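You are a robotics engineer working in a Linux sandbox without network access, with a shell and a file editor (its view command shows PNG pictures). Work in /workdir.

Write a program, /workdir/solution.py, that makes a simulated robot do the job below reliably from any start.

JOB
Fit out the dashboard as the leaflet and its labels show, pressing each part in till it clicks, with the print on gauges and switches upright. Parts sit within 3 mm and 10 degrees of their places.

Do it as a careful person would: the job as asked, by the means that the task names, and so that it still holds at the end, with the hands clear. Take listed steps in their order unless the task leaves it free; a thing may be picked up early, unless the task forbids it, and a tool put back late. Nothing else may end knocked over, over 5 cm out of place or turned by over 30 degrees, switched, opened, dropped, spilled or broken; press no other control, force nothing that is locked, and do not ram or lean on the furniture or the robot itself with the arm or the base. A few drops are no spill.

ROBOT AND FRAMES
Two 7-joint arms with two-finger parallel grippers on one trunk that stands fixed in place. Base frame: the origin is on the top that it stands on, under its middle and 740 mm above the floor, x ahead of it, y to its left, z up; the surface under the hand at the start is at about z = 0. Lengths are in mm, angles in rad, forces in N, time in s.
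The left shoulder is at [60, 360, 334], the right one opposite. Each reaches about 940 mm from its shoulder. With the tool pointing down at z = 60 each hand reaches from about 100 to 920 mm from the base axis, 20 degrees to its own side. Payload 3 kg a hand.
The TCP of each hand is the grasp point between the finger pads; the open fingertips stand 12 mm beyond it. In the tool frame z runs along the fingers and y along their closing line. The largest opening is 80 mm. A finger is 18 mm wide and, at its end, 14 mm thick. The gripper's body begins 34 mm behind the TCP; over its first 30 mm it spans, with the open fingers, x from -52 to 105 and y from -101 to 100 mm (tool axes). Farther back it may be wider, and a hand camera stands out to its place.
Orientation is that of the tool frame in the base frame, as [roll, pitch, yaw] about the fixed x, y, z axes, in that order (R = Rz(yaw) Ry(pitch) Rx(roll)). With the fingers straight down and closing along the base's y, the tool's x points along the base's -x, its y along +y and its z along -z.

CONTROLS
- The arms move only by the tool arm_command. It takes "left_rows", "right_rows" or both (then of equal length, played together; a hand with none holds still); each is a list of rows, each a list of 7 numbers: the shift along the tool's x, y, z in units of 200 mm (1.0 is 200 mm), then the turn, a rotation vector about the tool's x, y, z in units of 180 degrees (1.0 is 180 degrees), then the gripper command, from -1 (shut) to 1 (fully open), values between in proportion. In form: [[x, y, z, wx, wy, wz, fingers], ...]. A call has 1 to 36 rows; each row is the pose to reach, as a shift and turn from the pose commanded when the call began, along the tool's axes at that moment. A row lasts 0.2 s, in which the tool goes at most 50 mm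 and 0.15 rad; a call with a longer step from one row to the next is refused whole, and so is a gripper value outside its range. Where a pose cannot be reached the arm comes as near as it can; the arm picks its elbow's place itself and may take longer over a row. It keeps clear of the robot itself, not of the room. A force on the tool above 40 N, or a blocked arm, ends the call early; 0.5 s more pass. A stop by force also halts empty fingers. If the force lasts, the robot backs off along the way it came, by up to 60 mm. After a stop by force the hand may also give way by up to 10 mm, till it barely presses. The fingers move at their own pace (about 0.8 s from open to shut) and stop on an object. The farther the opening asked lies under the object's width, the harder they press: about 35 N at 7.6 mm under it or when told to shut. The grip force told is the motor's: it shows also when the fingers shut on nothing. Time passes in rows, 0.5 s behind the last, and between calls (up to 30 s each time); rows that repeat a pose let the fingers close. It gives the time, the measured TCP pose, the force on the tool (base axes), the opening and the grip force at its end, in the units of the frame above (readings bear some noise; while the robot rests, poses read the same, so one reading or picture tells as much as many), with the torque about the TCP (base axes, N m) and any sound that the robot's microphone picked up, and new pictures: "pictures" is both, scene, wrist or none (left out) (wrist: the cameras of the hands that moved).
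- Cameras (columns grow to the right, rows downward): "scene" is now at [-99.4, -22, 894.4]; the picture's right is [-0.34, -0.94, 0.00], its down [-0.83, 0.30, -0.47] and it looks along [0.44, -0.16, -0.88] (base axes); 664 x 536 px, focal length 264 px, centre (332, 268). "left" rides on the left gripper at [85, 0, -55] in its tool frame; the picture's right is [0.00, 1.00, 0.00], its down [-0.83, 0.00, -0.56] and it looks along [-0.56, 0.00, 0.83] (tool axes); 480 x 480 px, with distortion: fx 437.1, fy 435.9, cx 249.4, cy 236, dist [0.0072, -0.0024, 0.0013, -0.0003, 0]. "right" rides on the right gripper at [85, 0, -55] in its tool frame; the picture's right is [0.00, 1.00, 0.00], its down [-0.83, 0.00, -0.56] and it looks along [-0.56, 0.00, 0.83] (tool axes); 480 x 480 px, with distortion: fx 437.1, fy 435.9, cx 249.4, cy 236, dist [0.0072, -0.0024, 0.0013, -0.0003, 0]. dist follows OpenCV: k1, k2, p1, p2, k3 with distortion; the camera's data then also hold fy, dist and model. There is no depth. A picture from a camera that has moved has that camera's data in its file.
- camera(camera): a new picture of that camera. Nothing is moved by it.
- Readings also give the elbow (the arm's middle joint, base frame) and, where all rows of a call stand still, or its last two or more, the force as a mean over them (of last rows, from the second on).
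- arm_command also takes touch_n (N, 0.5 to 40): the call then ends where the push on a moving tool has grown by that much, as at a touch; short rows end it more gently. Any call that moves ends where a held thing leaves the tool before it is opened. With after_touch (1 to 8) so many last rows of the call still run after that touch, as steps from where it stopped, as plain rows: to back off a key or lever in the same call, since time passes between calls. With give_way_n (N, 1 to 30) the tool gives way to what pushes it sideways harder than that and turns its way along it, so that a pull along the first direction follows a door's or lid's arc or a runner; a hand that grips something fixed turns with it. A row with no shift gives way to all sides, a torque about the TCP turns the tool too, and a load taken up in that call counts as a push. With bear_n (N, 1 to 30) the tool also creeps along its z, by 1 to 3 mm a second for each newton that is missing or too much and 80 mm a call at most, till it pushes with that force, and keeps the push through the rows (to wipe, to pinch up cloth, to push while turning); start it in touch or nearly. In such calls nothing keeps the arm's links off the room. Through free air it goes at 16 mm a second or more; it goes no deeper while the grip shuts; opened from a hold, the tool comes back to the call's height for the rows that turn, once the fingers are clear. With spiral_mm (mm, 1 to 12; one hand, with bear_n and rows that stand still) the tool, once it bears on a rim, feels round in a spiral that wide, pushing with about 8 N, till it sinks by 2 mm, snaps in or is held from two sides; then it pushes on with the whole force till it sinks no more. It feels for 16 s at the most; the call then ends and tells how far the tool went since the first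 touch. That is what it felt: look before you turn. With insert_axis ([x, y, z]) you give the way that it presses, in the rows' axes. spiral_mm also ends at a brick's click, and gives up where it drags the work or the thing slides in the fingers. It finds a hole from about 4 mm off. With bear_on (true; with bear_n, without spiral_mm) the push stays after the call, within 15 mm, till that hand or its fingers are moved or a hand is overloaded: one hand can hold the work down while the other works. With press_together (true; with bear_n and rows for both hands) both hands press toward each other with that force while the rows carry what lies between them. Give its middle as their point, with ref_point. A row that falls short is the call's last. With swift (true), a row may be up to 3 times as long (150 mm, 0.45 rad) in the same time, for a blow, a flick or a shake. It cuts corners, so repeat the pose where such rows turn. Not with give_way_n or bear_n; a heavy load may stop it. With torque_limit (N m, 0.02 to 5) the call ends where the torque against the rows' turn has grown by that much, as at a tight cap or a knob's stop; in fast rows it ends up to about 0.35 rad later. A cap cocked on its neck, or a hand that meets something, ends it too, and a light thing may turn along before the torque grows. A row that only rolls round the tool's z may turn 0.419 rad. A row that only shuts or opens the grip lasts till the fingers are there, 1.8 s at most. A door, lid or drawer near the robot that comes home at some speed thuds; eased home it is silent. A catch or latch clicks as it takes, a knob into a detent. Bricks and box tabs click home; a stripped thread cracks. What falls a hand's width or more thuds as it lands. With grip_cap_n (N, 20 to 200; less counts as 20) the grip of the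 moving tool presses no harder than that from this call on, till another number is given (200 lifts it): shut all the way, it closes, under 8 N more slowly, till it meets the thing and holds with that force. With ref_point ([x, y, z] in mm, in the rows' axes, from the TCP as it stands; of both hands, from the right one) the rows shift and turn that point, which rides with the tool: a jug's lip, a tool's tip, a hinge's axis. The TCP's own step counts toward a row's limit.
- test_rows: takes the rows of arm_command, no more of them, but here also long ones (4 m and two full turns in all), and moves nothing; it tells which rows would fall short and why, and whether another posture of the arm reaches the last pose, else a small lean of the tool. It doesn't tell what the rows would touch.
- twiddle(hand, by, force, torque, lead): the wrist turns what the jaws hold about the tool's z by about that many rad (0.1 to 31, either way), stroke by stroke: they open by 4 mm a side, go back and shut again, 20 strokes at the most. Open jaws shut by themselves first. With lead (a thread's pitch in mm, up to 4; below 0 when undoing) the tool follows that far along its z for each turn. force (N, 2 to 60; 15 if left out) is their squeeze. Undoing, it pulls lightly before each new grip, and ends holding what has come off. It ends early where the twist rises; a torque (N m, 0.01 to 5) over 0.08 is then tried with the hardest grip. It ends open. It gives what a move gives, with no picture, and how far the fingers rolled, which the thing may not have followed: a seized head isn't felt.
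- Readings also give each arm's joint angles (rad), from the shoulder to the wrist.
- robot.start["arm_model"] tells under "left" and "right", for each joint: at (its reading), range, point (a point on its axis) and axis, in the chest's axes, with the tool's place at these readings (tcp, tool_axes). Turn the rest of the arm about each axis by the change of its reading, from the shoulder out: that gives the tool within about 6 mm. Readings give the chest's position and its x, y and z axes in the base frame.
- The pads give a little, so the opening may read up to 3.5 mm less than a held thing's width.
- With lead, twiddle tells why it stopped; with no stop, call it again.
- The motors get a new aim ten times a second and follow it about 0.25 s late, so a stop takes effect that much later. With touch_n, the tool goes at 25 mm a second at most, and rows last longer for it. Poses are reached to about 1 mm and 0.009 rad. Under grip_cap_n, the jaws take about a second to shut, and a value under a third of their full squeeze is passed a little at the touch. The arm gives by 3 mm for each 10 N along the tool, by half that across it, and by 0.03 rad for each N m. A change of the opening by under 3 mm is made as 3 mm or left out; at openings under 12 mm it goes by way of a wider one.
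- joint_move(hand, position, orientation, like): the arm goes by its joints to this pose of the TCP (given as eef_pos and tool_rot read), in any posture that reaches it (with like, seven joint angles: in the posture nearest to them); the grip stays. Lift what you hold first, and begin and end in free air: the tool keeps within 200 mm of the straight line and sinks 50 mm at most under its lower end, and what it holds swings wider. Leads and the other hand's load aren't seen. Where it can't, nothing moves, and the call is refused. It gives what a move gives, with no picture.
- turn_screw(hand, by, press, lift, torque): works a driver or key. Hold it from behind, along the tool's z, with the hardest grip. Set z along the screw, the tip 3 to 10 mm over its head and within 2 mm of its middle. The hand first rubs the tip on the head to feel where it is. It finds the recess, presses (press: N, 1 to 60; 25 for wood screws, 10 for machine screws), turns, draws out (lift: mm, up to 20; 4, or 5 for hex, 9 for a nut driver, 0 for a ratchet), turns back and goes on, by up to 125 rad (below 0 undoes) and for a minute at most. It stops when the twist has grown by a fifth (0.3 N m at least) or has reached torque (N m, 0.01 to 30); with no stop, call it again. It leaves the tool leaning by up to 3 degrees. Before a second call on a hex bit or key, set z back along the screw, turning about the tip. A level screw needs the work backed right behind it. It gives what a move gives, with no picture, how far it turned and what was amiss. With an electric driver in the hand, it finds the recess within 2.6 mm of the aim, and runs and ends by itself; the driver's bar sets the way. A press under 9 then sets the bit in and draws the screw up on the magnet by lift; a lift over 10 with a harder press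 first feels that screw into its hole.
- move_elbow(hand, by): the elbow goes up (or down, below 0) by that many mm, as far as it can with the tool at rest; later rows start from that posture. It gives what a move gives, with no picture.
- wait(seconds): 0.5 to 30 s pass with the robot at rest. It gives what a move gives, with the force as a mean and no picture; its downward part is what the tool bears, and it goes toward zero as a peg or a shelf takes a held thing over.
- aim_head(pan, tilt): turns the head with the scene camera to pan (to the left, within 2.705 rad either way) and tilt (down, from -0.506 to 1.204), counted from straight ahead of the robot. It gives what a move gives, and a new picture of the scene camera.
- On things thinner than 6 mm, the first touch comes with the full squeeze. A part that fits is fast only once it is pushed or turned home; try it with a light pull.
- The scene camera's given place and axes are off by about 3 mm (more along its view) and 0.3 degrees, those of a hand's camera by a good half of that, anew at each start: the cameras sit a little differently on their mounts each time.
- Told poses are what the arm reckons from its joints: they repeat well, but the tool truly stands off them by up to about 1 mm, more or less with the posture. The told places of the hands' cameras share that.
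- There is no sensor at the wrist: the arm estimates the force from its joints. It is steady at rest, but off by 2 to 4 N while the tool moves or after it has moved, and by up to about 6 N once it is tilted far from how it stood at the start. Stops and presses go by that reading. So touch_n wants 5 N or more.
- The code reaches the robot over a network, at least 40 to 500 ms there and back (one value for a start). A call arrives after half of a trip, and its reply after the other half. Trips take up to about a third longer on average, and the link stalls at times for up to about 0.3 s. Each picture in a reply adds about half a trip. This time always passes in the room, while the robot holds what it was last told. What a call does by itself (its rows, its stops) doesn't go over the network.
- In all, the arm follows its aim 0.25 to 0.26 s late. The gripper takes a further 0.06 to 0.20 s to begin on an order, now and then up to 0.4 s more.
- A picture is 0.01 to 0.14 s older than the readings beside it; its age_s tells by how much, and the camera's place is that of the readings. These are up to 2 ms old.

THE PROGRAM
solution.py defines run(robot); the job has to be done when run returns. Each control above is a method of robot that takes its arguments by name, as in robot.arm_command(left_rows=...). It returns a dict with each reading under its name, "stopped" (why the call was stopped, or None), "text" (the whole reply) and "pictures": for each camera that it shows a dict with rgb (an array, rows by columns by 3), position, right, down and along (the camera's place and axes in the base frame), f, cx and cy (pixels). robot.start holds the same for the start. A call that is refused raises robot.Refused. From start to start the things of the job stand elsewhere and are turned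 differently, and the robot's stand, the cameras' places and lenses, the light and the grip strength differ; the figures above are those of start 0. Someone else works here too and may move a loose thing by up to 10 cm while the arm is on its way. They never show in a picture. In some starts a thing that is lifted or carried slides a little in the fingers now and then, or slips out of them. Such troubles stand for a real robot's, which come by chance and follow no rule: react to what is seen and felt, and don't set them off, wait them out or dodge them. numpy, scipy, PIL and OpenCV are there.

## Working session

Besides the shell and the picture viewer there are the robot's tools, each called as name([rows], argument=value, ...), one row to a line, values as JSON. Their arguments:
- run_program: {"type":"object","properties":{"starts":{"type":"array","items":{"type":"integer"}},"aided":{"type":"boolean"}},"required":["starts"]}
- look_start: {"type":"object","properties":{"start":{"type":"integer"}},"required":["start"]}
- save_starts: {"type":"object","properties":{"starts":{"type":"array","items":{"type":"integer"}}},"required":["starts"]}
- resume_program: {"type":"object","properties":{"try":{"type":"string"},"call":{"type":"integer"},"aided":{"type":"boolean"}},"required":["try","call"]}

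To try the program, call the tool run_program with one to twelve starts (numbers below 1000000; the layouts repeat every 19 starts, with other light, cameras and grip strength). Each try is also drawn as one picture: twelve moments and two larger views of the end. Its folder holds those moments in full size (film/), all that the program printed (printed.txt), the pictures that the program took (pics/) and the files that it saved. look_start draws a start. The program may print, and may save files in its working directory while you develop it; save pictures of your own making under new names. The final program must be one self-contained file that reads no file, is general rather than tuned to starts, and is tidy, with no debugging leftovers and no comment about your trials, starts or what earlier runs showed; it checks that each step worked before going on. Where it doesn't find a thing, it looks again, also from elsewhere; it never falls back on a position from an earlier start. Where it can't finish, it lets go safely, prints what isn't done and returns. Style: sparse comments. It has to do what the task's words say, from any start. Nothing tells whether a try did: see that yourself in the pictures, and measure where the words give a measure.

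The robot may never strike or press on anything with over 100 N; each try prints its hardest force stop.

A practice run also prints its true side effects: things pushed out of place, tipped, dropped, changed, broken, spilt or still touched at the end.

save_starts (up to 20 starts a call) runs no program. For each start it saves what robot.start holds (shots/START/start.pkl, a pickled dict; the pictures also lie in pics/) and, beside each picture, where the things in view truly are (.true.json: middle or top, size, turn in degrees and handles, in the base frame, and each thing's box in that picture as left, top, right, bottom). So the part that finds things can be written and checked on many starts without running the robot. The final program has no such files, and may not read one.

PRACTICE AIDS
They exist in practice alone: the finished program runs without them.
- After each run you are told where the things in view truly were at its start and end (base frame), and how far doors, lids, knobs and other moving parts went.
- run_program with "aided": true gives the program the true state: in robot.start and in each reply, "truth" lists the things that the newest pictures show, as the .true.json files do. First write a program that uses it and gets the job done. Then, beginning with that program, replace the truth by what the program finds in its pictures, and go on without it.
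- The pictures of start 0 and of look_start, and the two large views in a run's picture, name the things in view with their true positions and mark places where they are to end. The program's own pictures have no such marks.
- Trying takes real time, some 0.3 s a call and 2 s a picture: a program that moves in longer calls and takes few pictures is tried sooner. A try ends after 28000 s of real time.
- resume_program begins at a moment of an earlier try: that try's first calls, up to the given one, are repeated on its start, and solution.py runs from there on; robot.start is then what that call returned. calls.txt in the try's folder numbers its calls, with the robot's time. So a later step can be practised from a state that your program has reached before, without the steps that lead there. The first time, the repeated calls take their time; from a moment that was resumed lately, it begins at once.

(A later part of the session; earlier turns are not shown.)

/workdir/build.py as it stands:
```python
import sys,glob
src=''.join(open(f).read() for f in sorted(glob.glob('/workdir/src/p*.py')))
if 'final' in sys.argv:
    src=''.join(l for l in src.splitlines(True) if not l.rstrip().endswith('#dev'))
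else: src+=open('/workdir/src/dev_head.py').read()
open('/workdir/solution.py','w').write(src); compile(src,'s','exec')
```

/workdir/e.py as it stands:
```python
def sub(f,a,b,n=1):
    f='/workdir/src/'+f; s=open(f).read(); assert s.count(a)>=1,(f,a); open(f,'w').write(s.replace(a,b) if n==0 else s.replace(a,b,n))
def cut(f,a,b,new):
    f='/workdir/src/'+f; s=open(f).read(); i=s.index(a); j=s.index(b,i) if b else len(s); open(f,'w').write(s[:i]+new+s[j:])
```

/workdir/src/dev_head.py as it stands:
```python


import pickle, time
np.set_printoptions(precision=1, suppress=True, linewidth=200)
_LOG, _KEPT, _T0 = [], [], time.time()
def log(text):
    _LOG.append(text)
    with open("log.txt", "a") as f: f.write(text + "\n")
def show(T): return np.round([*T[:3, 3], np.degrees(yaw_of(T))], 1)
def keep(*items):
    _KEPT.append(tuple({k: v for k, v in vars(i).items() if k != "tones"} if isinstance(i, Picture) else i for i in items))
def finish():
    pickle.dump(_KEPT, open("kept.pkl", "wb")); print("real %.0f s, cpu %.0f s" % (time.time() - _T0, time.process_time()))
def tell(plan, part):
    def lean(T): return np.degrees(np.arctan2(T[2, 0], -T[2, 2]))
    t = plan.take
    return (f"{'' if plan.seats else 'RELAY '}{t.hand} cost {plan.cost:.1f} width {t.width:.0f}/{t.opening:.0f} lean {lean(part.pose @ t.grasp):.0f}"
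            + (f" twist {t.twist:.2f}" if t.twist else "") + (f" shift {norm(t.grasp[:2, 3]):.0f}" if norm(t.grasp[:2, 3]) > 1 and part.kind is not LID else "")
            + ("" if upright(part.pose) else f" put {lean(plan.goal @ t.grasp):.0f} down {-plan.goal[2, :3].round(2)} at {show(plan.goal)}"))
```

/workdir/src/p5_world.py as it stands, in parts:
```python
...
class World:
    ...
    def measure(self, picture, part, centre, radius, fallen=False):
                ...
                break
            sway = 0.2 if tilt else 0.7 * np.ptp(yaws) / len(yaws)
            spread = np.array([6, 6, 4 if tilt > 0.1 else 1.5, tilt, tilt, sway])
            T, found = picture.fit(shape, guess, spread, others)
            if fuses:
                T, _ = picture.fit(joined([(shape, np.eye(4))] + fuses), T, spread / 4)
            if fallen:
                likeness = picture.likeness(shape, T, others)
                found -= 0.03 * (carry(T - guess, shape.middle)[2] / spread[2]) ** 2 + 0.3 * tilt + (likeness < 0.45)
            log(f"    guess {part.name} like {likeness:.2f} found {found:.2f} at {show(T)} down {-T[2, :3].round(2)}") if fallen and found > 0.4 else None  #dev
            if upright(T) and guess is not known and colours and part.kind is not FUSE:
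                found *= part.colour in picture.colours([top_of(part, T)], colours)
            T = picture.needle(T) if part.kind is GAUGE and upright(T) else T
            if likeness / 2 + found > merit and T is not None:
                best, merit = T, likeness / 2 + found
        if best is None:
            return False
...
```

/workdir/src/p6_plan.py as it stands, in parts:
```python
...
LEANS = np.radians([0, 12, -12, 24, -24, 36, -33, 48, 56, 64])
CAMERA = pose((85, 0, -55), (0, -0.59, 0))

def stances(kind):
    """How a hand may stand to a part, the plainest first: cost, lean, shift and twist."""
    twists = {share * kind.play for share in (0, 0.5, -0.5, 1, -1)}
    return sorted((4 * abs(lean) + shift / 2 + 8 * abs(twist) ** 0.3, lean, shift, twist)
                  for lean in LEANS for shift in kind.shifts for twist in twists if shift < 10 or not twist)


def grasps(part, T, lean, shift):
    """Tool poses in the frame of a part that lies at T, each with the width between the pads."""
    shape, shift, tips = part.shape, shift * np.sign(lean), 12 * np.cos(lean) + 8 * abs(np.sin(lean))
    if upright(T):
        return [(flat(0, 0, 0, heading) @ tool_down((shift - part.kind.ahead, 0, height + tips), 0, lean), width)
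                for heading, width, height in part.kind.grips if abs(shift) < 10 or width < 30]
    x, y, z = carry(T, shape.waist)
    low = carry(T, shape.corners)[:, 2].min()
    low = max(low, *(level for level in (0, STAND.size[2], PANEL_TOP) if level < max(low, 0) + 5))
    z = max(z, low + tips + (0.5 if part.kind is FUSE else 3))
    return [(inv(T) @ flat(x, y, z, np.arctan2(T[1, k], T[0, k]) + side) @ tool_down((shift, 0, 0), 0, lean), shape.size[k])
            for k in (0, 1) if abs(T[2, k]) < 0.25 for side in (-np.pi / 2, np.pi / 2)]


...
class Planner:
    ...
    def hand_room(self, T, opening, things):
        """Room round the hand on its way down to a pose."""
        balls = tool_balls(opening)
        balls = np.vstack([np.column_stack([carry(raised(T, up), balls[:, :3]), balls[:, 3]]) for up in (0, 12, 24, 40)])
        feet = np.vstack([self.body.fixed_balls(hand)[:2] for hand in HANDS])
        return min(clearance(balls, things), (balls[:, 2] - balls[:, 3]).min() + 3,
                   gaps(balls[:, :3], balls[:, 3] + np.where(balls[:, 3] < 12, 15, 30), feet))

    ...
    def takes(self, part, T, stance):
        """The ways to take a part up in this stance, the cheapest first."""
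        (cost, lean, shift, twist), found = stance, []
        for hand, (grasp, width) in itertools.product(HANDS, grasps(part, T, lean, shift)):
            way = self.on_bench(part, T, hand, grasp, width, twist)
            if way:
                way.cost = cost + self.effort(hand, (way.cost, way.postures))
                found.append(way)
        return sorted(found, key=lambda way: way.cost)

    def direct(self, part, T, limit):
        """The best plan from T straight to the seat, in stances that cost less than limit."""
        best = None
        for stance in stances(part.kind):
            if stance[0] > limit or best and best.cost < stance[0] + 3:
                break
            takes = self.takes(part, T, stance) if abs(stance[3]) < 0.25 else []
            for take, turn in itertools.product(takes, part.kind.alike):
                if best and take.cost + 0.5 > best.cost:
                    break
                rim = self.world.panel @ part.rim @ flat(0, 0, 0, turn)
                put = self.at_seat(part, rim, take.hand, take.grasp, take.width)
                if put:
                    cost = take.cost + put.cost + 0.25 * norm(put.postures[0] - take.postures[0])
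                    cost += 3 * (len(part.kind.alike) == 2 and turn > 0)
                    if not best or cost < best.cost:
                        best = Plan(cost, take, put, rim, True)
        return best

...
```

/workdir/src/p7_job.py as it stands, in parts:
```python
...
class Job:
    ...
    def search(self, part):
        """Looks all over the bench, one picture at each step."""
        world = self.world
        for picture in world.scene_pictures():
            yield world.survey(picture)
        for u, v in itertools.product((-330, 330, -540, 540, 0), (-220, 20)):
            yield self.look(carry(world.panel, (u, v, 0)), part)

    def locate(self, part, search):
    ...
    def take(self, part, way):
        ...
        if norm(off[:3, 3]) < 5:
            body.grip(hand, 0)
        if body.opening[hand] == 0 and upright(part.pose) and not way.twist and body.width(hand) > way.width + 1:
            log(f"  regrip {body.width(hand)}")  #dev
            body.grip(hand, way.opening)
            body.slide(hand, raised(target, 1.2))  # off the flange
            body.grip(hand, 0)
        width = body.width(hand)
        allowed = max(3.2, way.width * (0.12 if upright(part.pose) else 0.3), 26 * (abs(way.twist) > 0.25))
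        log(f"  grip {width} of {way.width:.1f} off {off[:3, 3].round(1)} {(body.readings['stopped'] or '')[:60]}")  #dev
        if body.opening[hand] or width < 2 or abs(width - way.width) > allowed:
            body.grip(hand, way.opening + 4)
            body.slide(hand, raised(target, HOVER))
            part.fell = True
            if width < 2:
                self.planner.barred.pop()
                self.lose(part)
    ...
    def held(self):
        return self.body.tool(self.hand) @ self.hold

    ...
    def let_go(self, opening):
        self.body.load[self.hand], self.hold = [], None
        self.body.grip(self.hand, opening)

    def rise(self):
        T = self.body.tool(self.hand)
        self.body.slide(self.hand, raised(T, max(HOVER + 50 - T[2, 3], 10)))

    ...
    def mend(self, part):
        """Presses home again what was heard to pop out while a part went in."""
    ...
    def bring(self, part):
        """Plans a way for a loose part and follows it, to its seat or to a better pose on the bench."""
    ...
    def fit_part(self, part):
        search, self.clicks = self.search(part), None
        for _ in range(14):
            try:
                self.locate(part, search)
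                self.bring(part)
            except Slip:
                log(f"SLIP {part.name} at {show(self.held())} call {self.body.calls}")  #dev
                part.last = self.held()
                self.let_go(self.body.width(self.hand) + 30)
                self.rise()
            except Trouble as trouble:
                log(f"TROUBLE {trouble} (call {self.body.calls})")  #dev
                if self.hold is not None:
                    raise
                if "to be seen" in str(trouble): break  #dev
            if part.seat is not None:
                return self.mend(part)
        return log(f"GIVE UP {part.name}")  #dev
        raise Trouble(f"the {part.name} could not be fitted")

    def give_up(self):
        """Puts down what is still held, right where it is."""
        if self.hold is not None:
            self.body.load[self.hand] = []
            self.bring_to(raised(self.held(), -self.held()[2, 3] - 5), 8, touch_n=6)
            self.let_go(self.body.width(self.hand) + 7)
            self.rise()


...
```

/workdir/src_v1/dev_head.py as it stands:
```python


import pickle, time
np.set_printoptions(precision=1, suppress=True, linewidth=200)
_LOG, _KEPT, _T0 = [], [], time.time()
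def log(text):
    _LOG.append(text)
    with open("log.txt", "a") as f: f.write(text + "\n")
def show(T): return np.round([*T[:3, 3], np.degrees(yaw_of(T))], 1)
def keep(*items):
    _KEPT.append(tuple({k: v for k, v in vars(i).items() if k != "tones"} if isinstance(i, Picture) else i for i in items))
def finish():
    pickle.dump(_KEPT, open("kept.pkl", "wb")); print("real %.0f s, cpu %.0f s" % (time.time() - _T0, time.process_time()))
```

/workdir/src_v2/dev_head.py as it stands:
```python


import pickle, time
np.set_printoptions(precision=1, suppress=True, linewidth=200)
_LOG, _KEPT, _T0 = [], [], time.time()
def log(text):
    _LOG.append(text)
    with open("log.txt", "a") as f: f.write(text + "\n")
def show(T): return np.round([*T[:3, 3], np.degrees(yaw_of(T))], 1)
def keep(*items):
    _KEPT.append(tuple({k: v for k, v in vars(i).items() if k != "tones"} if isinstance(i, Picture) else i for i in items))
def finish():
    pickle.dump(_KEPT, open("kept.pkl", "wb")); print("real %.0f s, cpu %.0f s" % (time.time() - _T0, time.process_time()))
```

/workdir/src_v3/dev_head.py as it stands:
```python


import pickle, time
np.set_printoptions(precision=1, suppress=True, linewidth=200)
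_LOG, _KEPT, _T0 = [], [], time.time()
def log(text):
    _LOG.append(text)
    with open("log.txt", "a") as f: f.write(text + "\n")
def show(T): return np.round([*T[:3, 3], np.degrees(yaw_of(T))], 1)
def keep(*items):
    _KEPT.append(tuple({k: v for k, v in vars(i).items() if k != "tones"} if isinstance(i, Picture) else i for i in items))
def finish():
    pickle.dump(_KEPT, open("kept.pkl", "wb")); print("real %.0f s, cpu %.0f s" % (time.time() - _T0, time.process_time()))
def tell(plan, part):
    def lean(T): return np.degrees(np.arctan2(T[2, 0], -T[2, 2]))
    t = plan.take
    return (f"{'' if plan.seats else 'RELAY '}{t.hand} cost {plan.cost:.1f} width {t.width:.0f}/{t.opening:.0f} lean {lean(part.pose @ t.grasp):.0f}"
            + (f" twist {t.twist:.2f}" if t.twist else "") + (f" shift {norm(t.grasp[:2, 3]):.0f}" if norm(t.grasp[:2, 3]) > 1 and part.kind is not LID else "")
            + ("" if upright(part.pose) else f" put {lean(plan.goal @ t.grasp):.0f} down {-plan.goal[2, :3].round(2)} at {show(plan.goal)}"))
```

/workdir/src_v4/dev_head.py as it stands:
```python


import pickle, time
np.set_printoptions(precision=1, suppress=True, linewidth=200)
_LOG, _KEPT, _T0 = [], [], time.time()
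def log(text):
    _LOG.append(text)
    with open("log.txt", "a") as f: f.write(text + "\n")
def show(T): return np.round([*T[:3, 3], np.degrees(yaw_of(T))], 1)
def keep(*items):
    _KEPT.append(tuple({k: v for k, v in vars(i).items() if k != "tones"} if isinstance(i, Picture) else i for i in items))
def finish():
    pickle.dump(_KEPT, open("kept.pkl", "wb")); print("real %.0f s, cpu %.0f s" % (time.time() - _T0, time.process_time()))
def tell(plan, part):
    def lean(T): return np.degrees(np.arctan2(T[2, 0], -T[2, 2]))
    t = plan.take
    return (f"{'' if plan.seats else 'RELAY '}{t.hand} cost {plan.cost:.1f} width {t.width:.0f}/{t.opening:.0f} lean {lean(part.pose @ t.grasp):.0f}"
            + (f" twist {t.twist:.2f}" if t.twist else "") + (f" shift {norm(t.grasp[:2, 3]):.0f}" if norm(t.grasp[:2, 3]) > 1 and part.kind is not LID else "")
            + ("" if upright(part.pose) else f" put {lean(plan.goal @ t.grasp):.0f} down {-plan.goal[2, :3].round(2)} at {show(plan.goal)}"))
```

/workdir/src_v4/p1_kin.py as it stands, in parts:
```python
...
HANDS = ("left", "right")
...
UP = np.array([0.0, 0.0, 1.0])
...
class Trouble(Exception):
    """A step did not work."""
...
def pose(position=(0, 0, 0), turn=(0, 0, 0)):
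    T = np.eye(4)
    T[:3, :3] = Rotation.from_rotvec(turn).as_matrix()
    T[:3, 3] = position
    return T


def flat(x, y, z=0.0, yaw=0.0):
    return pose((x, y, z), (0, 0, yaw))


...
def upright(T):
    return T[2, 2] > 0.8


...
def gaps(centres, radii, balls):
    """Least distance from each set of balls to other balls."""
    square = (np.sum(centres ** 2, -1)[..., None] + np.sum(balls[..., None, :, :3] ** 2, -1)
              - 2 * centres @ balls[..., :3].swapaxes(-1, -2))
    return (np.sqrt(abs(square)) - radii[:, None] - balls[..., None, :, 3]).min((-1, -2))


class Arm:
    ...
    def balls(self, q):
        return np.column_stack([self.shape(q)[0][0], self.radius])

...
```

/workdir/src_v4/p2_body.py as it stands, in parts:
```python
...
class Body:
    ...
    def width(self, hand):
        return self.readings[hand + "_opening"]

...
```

```bash
cd /workdir; python - <<'E'
from e import *
sub('p6_plan.py','gaps(balls[:, :3], balls[:, 3] + np.where(balls[:, 3] < 12, 15, 30), feet))','gaps(balls[:, :3], balls[:, 3], feet) - 27)')
sub('p6_plan.py','for twist in twists if shift < 10 or not twist)','for twist in twists if abs(twist) < ASKEW or not shift)')
sub('p6_plan.py','CAMERA = pose(','ASKEW = 0.25  # beyond this twist the fingers may hold a part by its corners\nCAMERA = pose(')
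sub('p6_plan.py','if abs(stance[3]) < 0.25 else','if abs(stance[3]) < ASKEW else')
sub('p7_job.py','(abs(way.twist) > 0.25)','(abs(way.twist) > ASKEW)')
sub('p6_plan.py','def grasps(part, T, lean, shift):','def grasps(part, T, lean, shift, twist=0.0):')
sub('p6_plan.py','''    if upright(T):
        return [(flat(0, 0, 0, heading)''','''    if upright(T):
        tips -= 9 * (abs(twist) > ASKEW)
        return [(flat(0, 0, 0, heading)''')
sub('p6_plan.py','itertools.product(HANDS, grasps(part, T, lean, shift))','itertools.product(HANDS, grasps(part, T, lean, shift, twist))')
sub('p5_world.py','''                found -= 0.03 *''','''                found += 0.1 * (guess is known)
                found -= 0.03 *''')
cut('p7_job.py','        search, self.clicks = self.search(part), None','    def give_up','''        search, self.clicks, setbacks = self.search(part), None, 0
        for _ in range(45):
            try:
                self.locate(part, search)
                self.bring(part)
            except Slip:
                log(f"SLIP {part.name} at {show(self.held())} call {self.body.calls}")  #dev
                part.last = self.held()
                self.let_go(self.body.width(self.hand) + 30)
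                self.rise()
            except Trouble as trouble:
                log(f"TROUBLE {trouble} (call {self.body.calls})")  #dev
                setbacks += 1
                if "to be seen" in str(trouble) or setbacks > 14: break  #dev
                if self.hold is not None or setbacks > 14:
                    raise
            if part.seat is not None:
                return self.mend(part)
        return log(f"GIVE UP {part.name}")  #dev
        raise Trouble(f"the {part.name} could not be fitted")

''')
E
python t10.py 9 13 15 16 | cut -c1-200; grep -n -E "SLIP|^PUMP" runs/032_start88/log.txt runs/032_start75/log.txt runs/032_start7[023]/log.txt | cut -c1-140; grep -A12 "^HORN" runs/032_start70/log.txt | grep -vE "guess|push" | cut -c1-150 | head -30
```

```text
9  r-24:6 l0:3 r0:4 l0:2 l0:2 l0:2 l0:2 r0:2 Rr56t-0.8:27(4s) r24:5 r12:4 r12:3 r0:3 r0:2 r0:2 r0:2 r0:1 r0:3 r0:2
13  r0:4 r0:3 r0:3 l0:1 l0:2 l0:2 l-33s6:10 r0:2 r24:4 r24:5 r24:4 r12:3 r0:2 r0:2 r0:2 r0:2 r0:1 r0:3 r0:2
15  r0:4 l0:3 r0:4 l0:1 r56:7 l0:2 l0:2 r0:3 r56:8 r24:5 r24:4 r-12:4 r0:3 r0:2 r0:2 r0:2 r0:2 r0:3 r0:2
16  r24:6 l0:4 r0:4 l0:2 l0:2 l0:2 l-24:5 l-12:3 r36:6 r24:5 r12:5 r-12:4 r0:3 r0:2 r0:2 r0:3 r0:2 r0:4 r0:2
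runs/032_start88/log.txt:43:SLIP NAV switch at [ 564.2  390.7   77.1 -141.6] call 89
runs/032_start88/log.txt:90:SLIP NAV switch at [647.9 301.4  95.1 -45.4] call 140
runs/032_start88/log.txt:119:SLIP NAV switch at [ 519.2  372.5  140.1 -131.2] call 170
runs/032_start88/log.txt:169:SLIP NAV switch at [430.  482.   91.7 -35.1] call 199
runs/032_start88/log.txt:239:SLIP DECK switch at [ 470.5  306.6   94.8 -140.6] call 294
runs/032_start88/log.txt:379:PUMP switch: t 1252 call 394 left cost 2.9 width 42/58 lean -0
runs/032_start75/log.txt:84:PUMP switch: t 364 call 196 left cost 4.2 width 42/58 lean -24
runs/032_start75/log.txt:146:SLIP stop button at [ 700.2 -381.1   88.4  -45.2] call 367
runs/032_start70/log.txt:108:PUMP switch: t 484 call 296 right cost 4.7 width 22/38 lean 24
runs/032_start72/log.txt:89:PUMP switch: t 324 call 205 right cost 8.0 width 22/38 lean 56
runs/032_start73/log.txt:75:PUMP switch: t 305 call 196 right cost 6.3 width 22/38 lean 36
HORN switch: t 260 call 148 right cost 8.5 width 22/38 lean 56
    refused right [1.14, -0.23, -0.72, 1.84, -0.11, 1.82, -0.9] [0.53, -0.09, 0.24, 2.96, 0.21, 1.25, 0.04]
    refused right [1.14, -0.23, -0.72, 1.84, -0.11, 1.82, -0.9] [0.53, -0.09, 0.24, 2.96, 0.21, 1.25, 0.04]
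    refused right [1.19, -0.17, -0.56, 2.51, 0.03, 1.47, -0.29] [0.53, -0.09, 0.24, 2.96, 0.21, 1.25, 0.04]
    refused right [1.19, -0.17, -0.56, 2.51, 0.03, 1.47, -0.29] [0.53, -0.09, 0.24, 2.96, 0.21, 1.25, 0.04]
    refused right [1.18, -0.13, -0.49, 2.78, 0.09, 1.33, -0.04] [0.53, -0.09, 0.24, 2.96, 0.21, 1.25, 0.04]
    refused right [1.18, -0.12, -0.46, 2.89, 0.12, 1.27, 0.05] [0.53, -0.09, 0.24, 2.96, 0.21, 1.25, 0.04]
TROUBLE the right arm does not get there (call 163)
HORN switch: t 287 call 163 left cost 8.7 width 22/38 lean 56
    refused left [0.13, 0.58, 0.81, 2.29, 0.56, 0.87, 1.18] [0.26, 1.03, 1.09, 2.11, 0.3, 0.38, 1.3]
    refused left [0.13, 0.58, 0.81, 2.29, 0.56, 0.87, 1.18] [0.26, 1.03, 1.09, 2.11, 0.3, 0.38, 1.3]
    refused left [0.32, 0.75, 0.88, 2.16, 0.6, 0.64, 1.12] [0.26, 1.03, 1.09, 2.11, 0.3, 0.38, 1.3]
    refused left [0.39, 0.82, 0.91, 2.1, 0.63, 0.56, 1.09] [0.26, 1.03, 1.09, 2.11, 0.3, 0.38, 1.3]
    refused left [0.41, 0.85, 0.93, 2.08, 0.65, 0.52, 1.08] [0.26, 1.03, 1.09, 2.11, 0.3, 0.38, 1.3]
    refused left [0.41, 0.85, 0.93, 2.08, 0.65, 0.52, 1.08] [0.26, 1.03, 1.09, 2.11, 0.3, 0.38, 1.3]
TROUBLE the left arm does not get there (call 187)
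HORN switch: t 319 call 187 left cost 8.9 width 22/38 lean -33 shift 6
    refused left [0.49, 0.74, 0.87, 2.13, 0.54, 0.34, -0.92] [0.68, 0.61, 0.72, 2.09, 0.39, 0.45, -1.67]
    refused left [0.49, 0.74, 0.87, 2.13, 0.54, 0.34, -0.91] [0.68, 0.61, 0.72, 2.09, 0.39, 0.45, -1.67]
    refused left [0.52, 0.73, 0.87, 2.12, 0.27, 0.37, -1.24] [0.68, 0.61, 0.72, 2.09, 0.39, 0.45, -1.67]
    refused left [0.52, 0.72, 0.86, 2.12, 0.16, 0.38, -1.37] [0.68, 0.61, 0.72, 2.09, 0.39, 0.45, -1.67]
    refused left [0.52, 0.72, 0.86, 2.11, 0.12, 0.4, -1.42] [0.68, 0.61, 0.72, 2.09, 0.39, 0.45, -1.67]
    drift left [-0.23, 0.25, 0.21, -0.02, -0.62, 0.05, 0.41]
    refused left [0.3, 0.96, 1.06, 2.08, -0.52, 0.46, -1.02] [0.68, 0.61, 0.72, 2.09, 0.39, 0.45, -1.67]
TROUBLE the left arm does not get there (call 207)
HORN switch: t 346 call 207 left cost 9.0 width 22/38 lean -33
    refused left [0.3, 0.96, 1.06, 2.08, -0.52, 0.46, -1.02] [0.71, 0.61, 0.71, 2.08, 0.41, 0.44, -1.67]
    refused left [0.3, 0.96, 1.06, 2.08, -0.52, 0.46, -1.02] [0.71, 0.61, 0.71, 2.08, 0.41, 0.44, -1.67]
    refused left [0.3, 0.96, 1.06, 2.08, -0.52, 0.46, -1.02] [0.71, 0.61, 0.71, 2.08, 0.41, 0.44, -1.67]
    refused left [0.3, 0.96, 1.06, 2.08, -0.52, 0.46, -1.02] [0.71, 0.61, 0.71, 2.08, 0.41, 0.44, -1.67]
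```

```bash
cd /workdir; sed -n 236,380p runs/032_start88/log.txt | grep -vE "guess|  see .* moved [0-3]\.|needle|push " | cut -c1-165 | head -60; sed -n 143,175p runs/032_start75/log.txt | grep -vE "guess|needle|push " | cut -c1-165
```

```text
  grip 41.0 of 42.0 off [-0.3 -0.1  0.2] 
    unlike left [-0.3, 0.18, 0.05, -0.23, -0.05, 0.05, -0.29]
    ! joint_move stopped (left hand): the held thing left the tool; the commanded pose is now the measured one
SLIP DECK switch at [ 470.5  306.6   94.8 -140.6] call 294
  see DECK switch merit 1.08 at [ 447.7  282.3   69.9 -137. ] down [0.3 1.  0. ] 
TROUBLE the DECK switch is out of reach (call 298)
  see DECK switch merit 1.21 at [484.8 235.3  58.8  31.3] down [-1.  0. -0.] 
DECK switch: t 821 call 302 RELAY left cost 22.2 width 47/54 lean -12 shift 4 put -12 down [-1.  0. -0.] at [633.1 229.3  11.5 -58.7]
  LOST DECK switch at [484.8 235.3  58.8  31.3]
  see DECK switch merit 1.23 at [444.6 280.5  65.7 118.2] down [ 1.  -0.1  0.2] 
DECK switch: t 885 call 308 RELAY left cost 6.5 width 47/58 lean -24 shift 3 put -0 down [ 1.  -0.1 -0.2] at [548.5 126.6   9.6 106.1]
  LOST DECK switch at [444.6 280.5  65.7 118.2]
  see DECK switch merit 1.21 at [484.6 235.   59.   -9.4] down [-1.  0. -0.] 
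DECK switch: t 939 call 315 RELAY left cost 23.4 width 47/54 lean -24 shift 5 put -24 down [-1.  0. -0.] at [633.1 229.3  11.3 -99.4]
  LOST DECK switch at [484.6 235.   59.   -9.4]
  see DECK switch merit 1.00 at [442.8 281.   67.7 137.3] down [0.9 0.  0.4] 
DECK switch: t 1004 call 321 RELAY left cost 5.9 width 47/58 lean -33 shift 4 put -0 down [ 1.   0.  -0.2] at [548.2 126.5   8.8  86.1]
DECK switch: t 1026 call 325 RELAY left cost 7.5 width 47/58 lean -12 shift 2 put 24 down [ 1.  -0.  -0.1] at [561.4 131.8  10.6 160. ]
  grip 46.6 of 47.0 off [0.  0.5 0.5] 
  hand 0.75 [-1.4  0.3 -0.8] [-0.  -0.7 -0. ] slid 0.73 [-1.3  0.3 -1. ] [-0.1 -1.3 -0.1] width 46.6
  see DECK switch merit 1.37 at [561.5 131.1  10.4 162.6] down [ 1.  -0.  -0.1] 
DECK switch: t 1080 call 342 RELAY left cost 14.8 width 47/63 lean 12 shift 5 put 12 down [ 1.  -0.  -0.1] at [633.1 229.3  10.7  72.6]
  grip 46.6 of 47.0 off [ 0.5 -0.1  0. ] 
  hand 0.75 [-0.1  0.4 -0.5] [-0.2 -0.3  0. ] slid 0.76 [ 0.3  0.4 -0.8] [-0.3 -1.   0. ] width 46.6
  see DECK switch merit 1.23 at [634.  229.8   8.3  29.1] down [ 1.   0.  -0.1] 
DECK switch: t 1137 call 359 RELAY left cost 5.6 width 47/63 lean 48 shift 6 put -24 down [ 0.2  0.  -1. ] at [ 635.8  232.1    1.3 -136.9]
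DECK switch: t 1159 call 361 RELAY left cost 6.7 width 47/63 lean 48 shift 6 put -24 down [ 0.3  0.  -1. ] at [ 636.7  232.9    1.9 -135.5]
  grip 46.3 of 47.0 off [-0.1  0.2 -0.3] 
  hand 0.82 [0.8 0.5 0.1] [-0.   0.2 -0. ] slid 0.92 [ 1.6  0.4 -0.7] [ 0.  -2.9 -0. ] width 46.3
  see DECK switch merit 1.32 at [ 635.2  232.2    1.3 -136.3] 
DECK switch: t 1201 call 376 left cost 2.3 width 42/58 lean -0
  grip 41.0 of 42.0 off [ 0.9 -0.6 -0.2] 
  hand 0.72 [-0.4  0.1  0.2] [-0.1  0.3  0. ] slid 0.70 [-0.7  0.   0.4] [-0.2  0.6  0. ] width 41.0
  hole 0.86 [-0.2  0.2  0. ] aim [-0.3 -0.5  2.8] in 20.9 of 22.0 clicks 0
PUMP switch: t 1252 call 394 left cost 2.9 width 42/58 lean -0
  grip 29.7 of 30.4 off [-0.   0.1 -0.4] 
    unlike right [0.02, 0.4, 0.01, -0.63, -0.03, 0.23, 0.06]
    ! joint_move stopped (right hand): the held thing left the tool; the commanded pose is now the measured one
SLIP stop button at [ 700.2 -381.1   88.4  -45.2] call 367
  see outlet cap merit 1.41 at [ 656.2 -373.1    1.2  -45.1] moved 3.6
  see stop button merit 1.37 at [ 710.  -378.9   -0.6  -45.1] 
stop button: t 703 call 372 right cost 2.6 width 30/46 lean -0
  see stop button merit 1.34 at [ 710.4 -377.8   -1.3  -45.1] moved 1.1
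  see outlet cap merit 1.41 at [ 656.3 -372.8    1.5  -45.1] moved 0.3
  grip 29.4 of 30.4 off [ 0.2 -0.4 -0.6] 
  hand 0.74 [-0.1  0.9 -0.6] [ 0.3 -0.3 -0. ] slid 0.75 [ 0.3  1.  -0.9] [ 0.5 -0.6 -0. ] width 29.4
  hole 0.73 [-0.   0.7  0.4] aim [-0.   0.1  3.2] in 8.2 of 20.0 clicks 0
  press stop button 20 {}: top [0.2 0.5 0.6] clicks True
outlet cap: t 743 call 393 right cost 1.7 width 30/46 lean -0
  see outlet cap merit 1.44 at [ 656.6 -373.1    1.7  -45.1] moved 0.4
  grip 29.1 of 30.0 off [-0.1 -0.5 -0.1] 
  hand 0.71 [-0.3 -0.3  1.3] [-0.1  0.3  0. ] slid 0.76 [-1.2 -0.2  2.1] [-0.5  0.   0. ] width 29.1
  hole 0.70 [0.1 0.3 0.4] aim [-0.  -0.1  3.1] in 5.3 of 7.0 clicks 0
```

```bash
cd /workdir; python build.py
```

```text
(no output)
```

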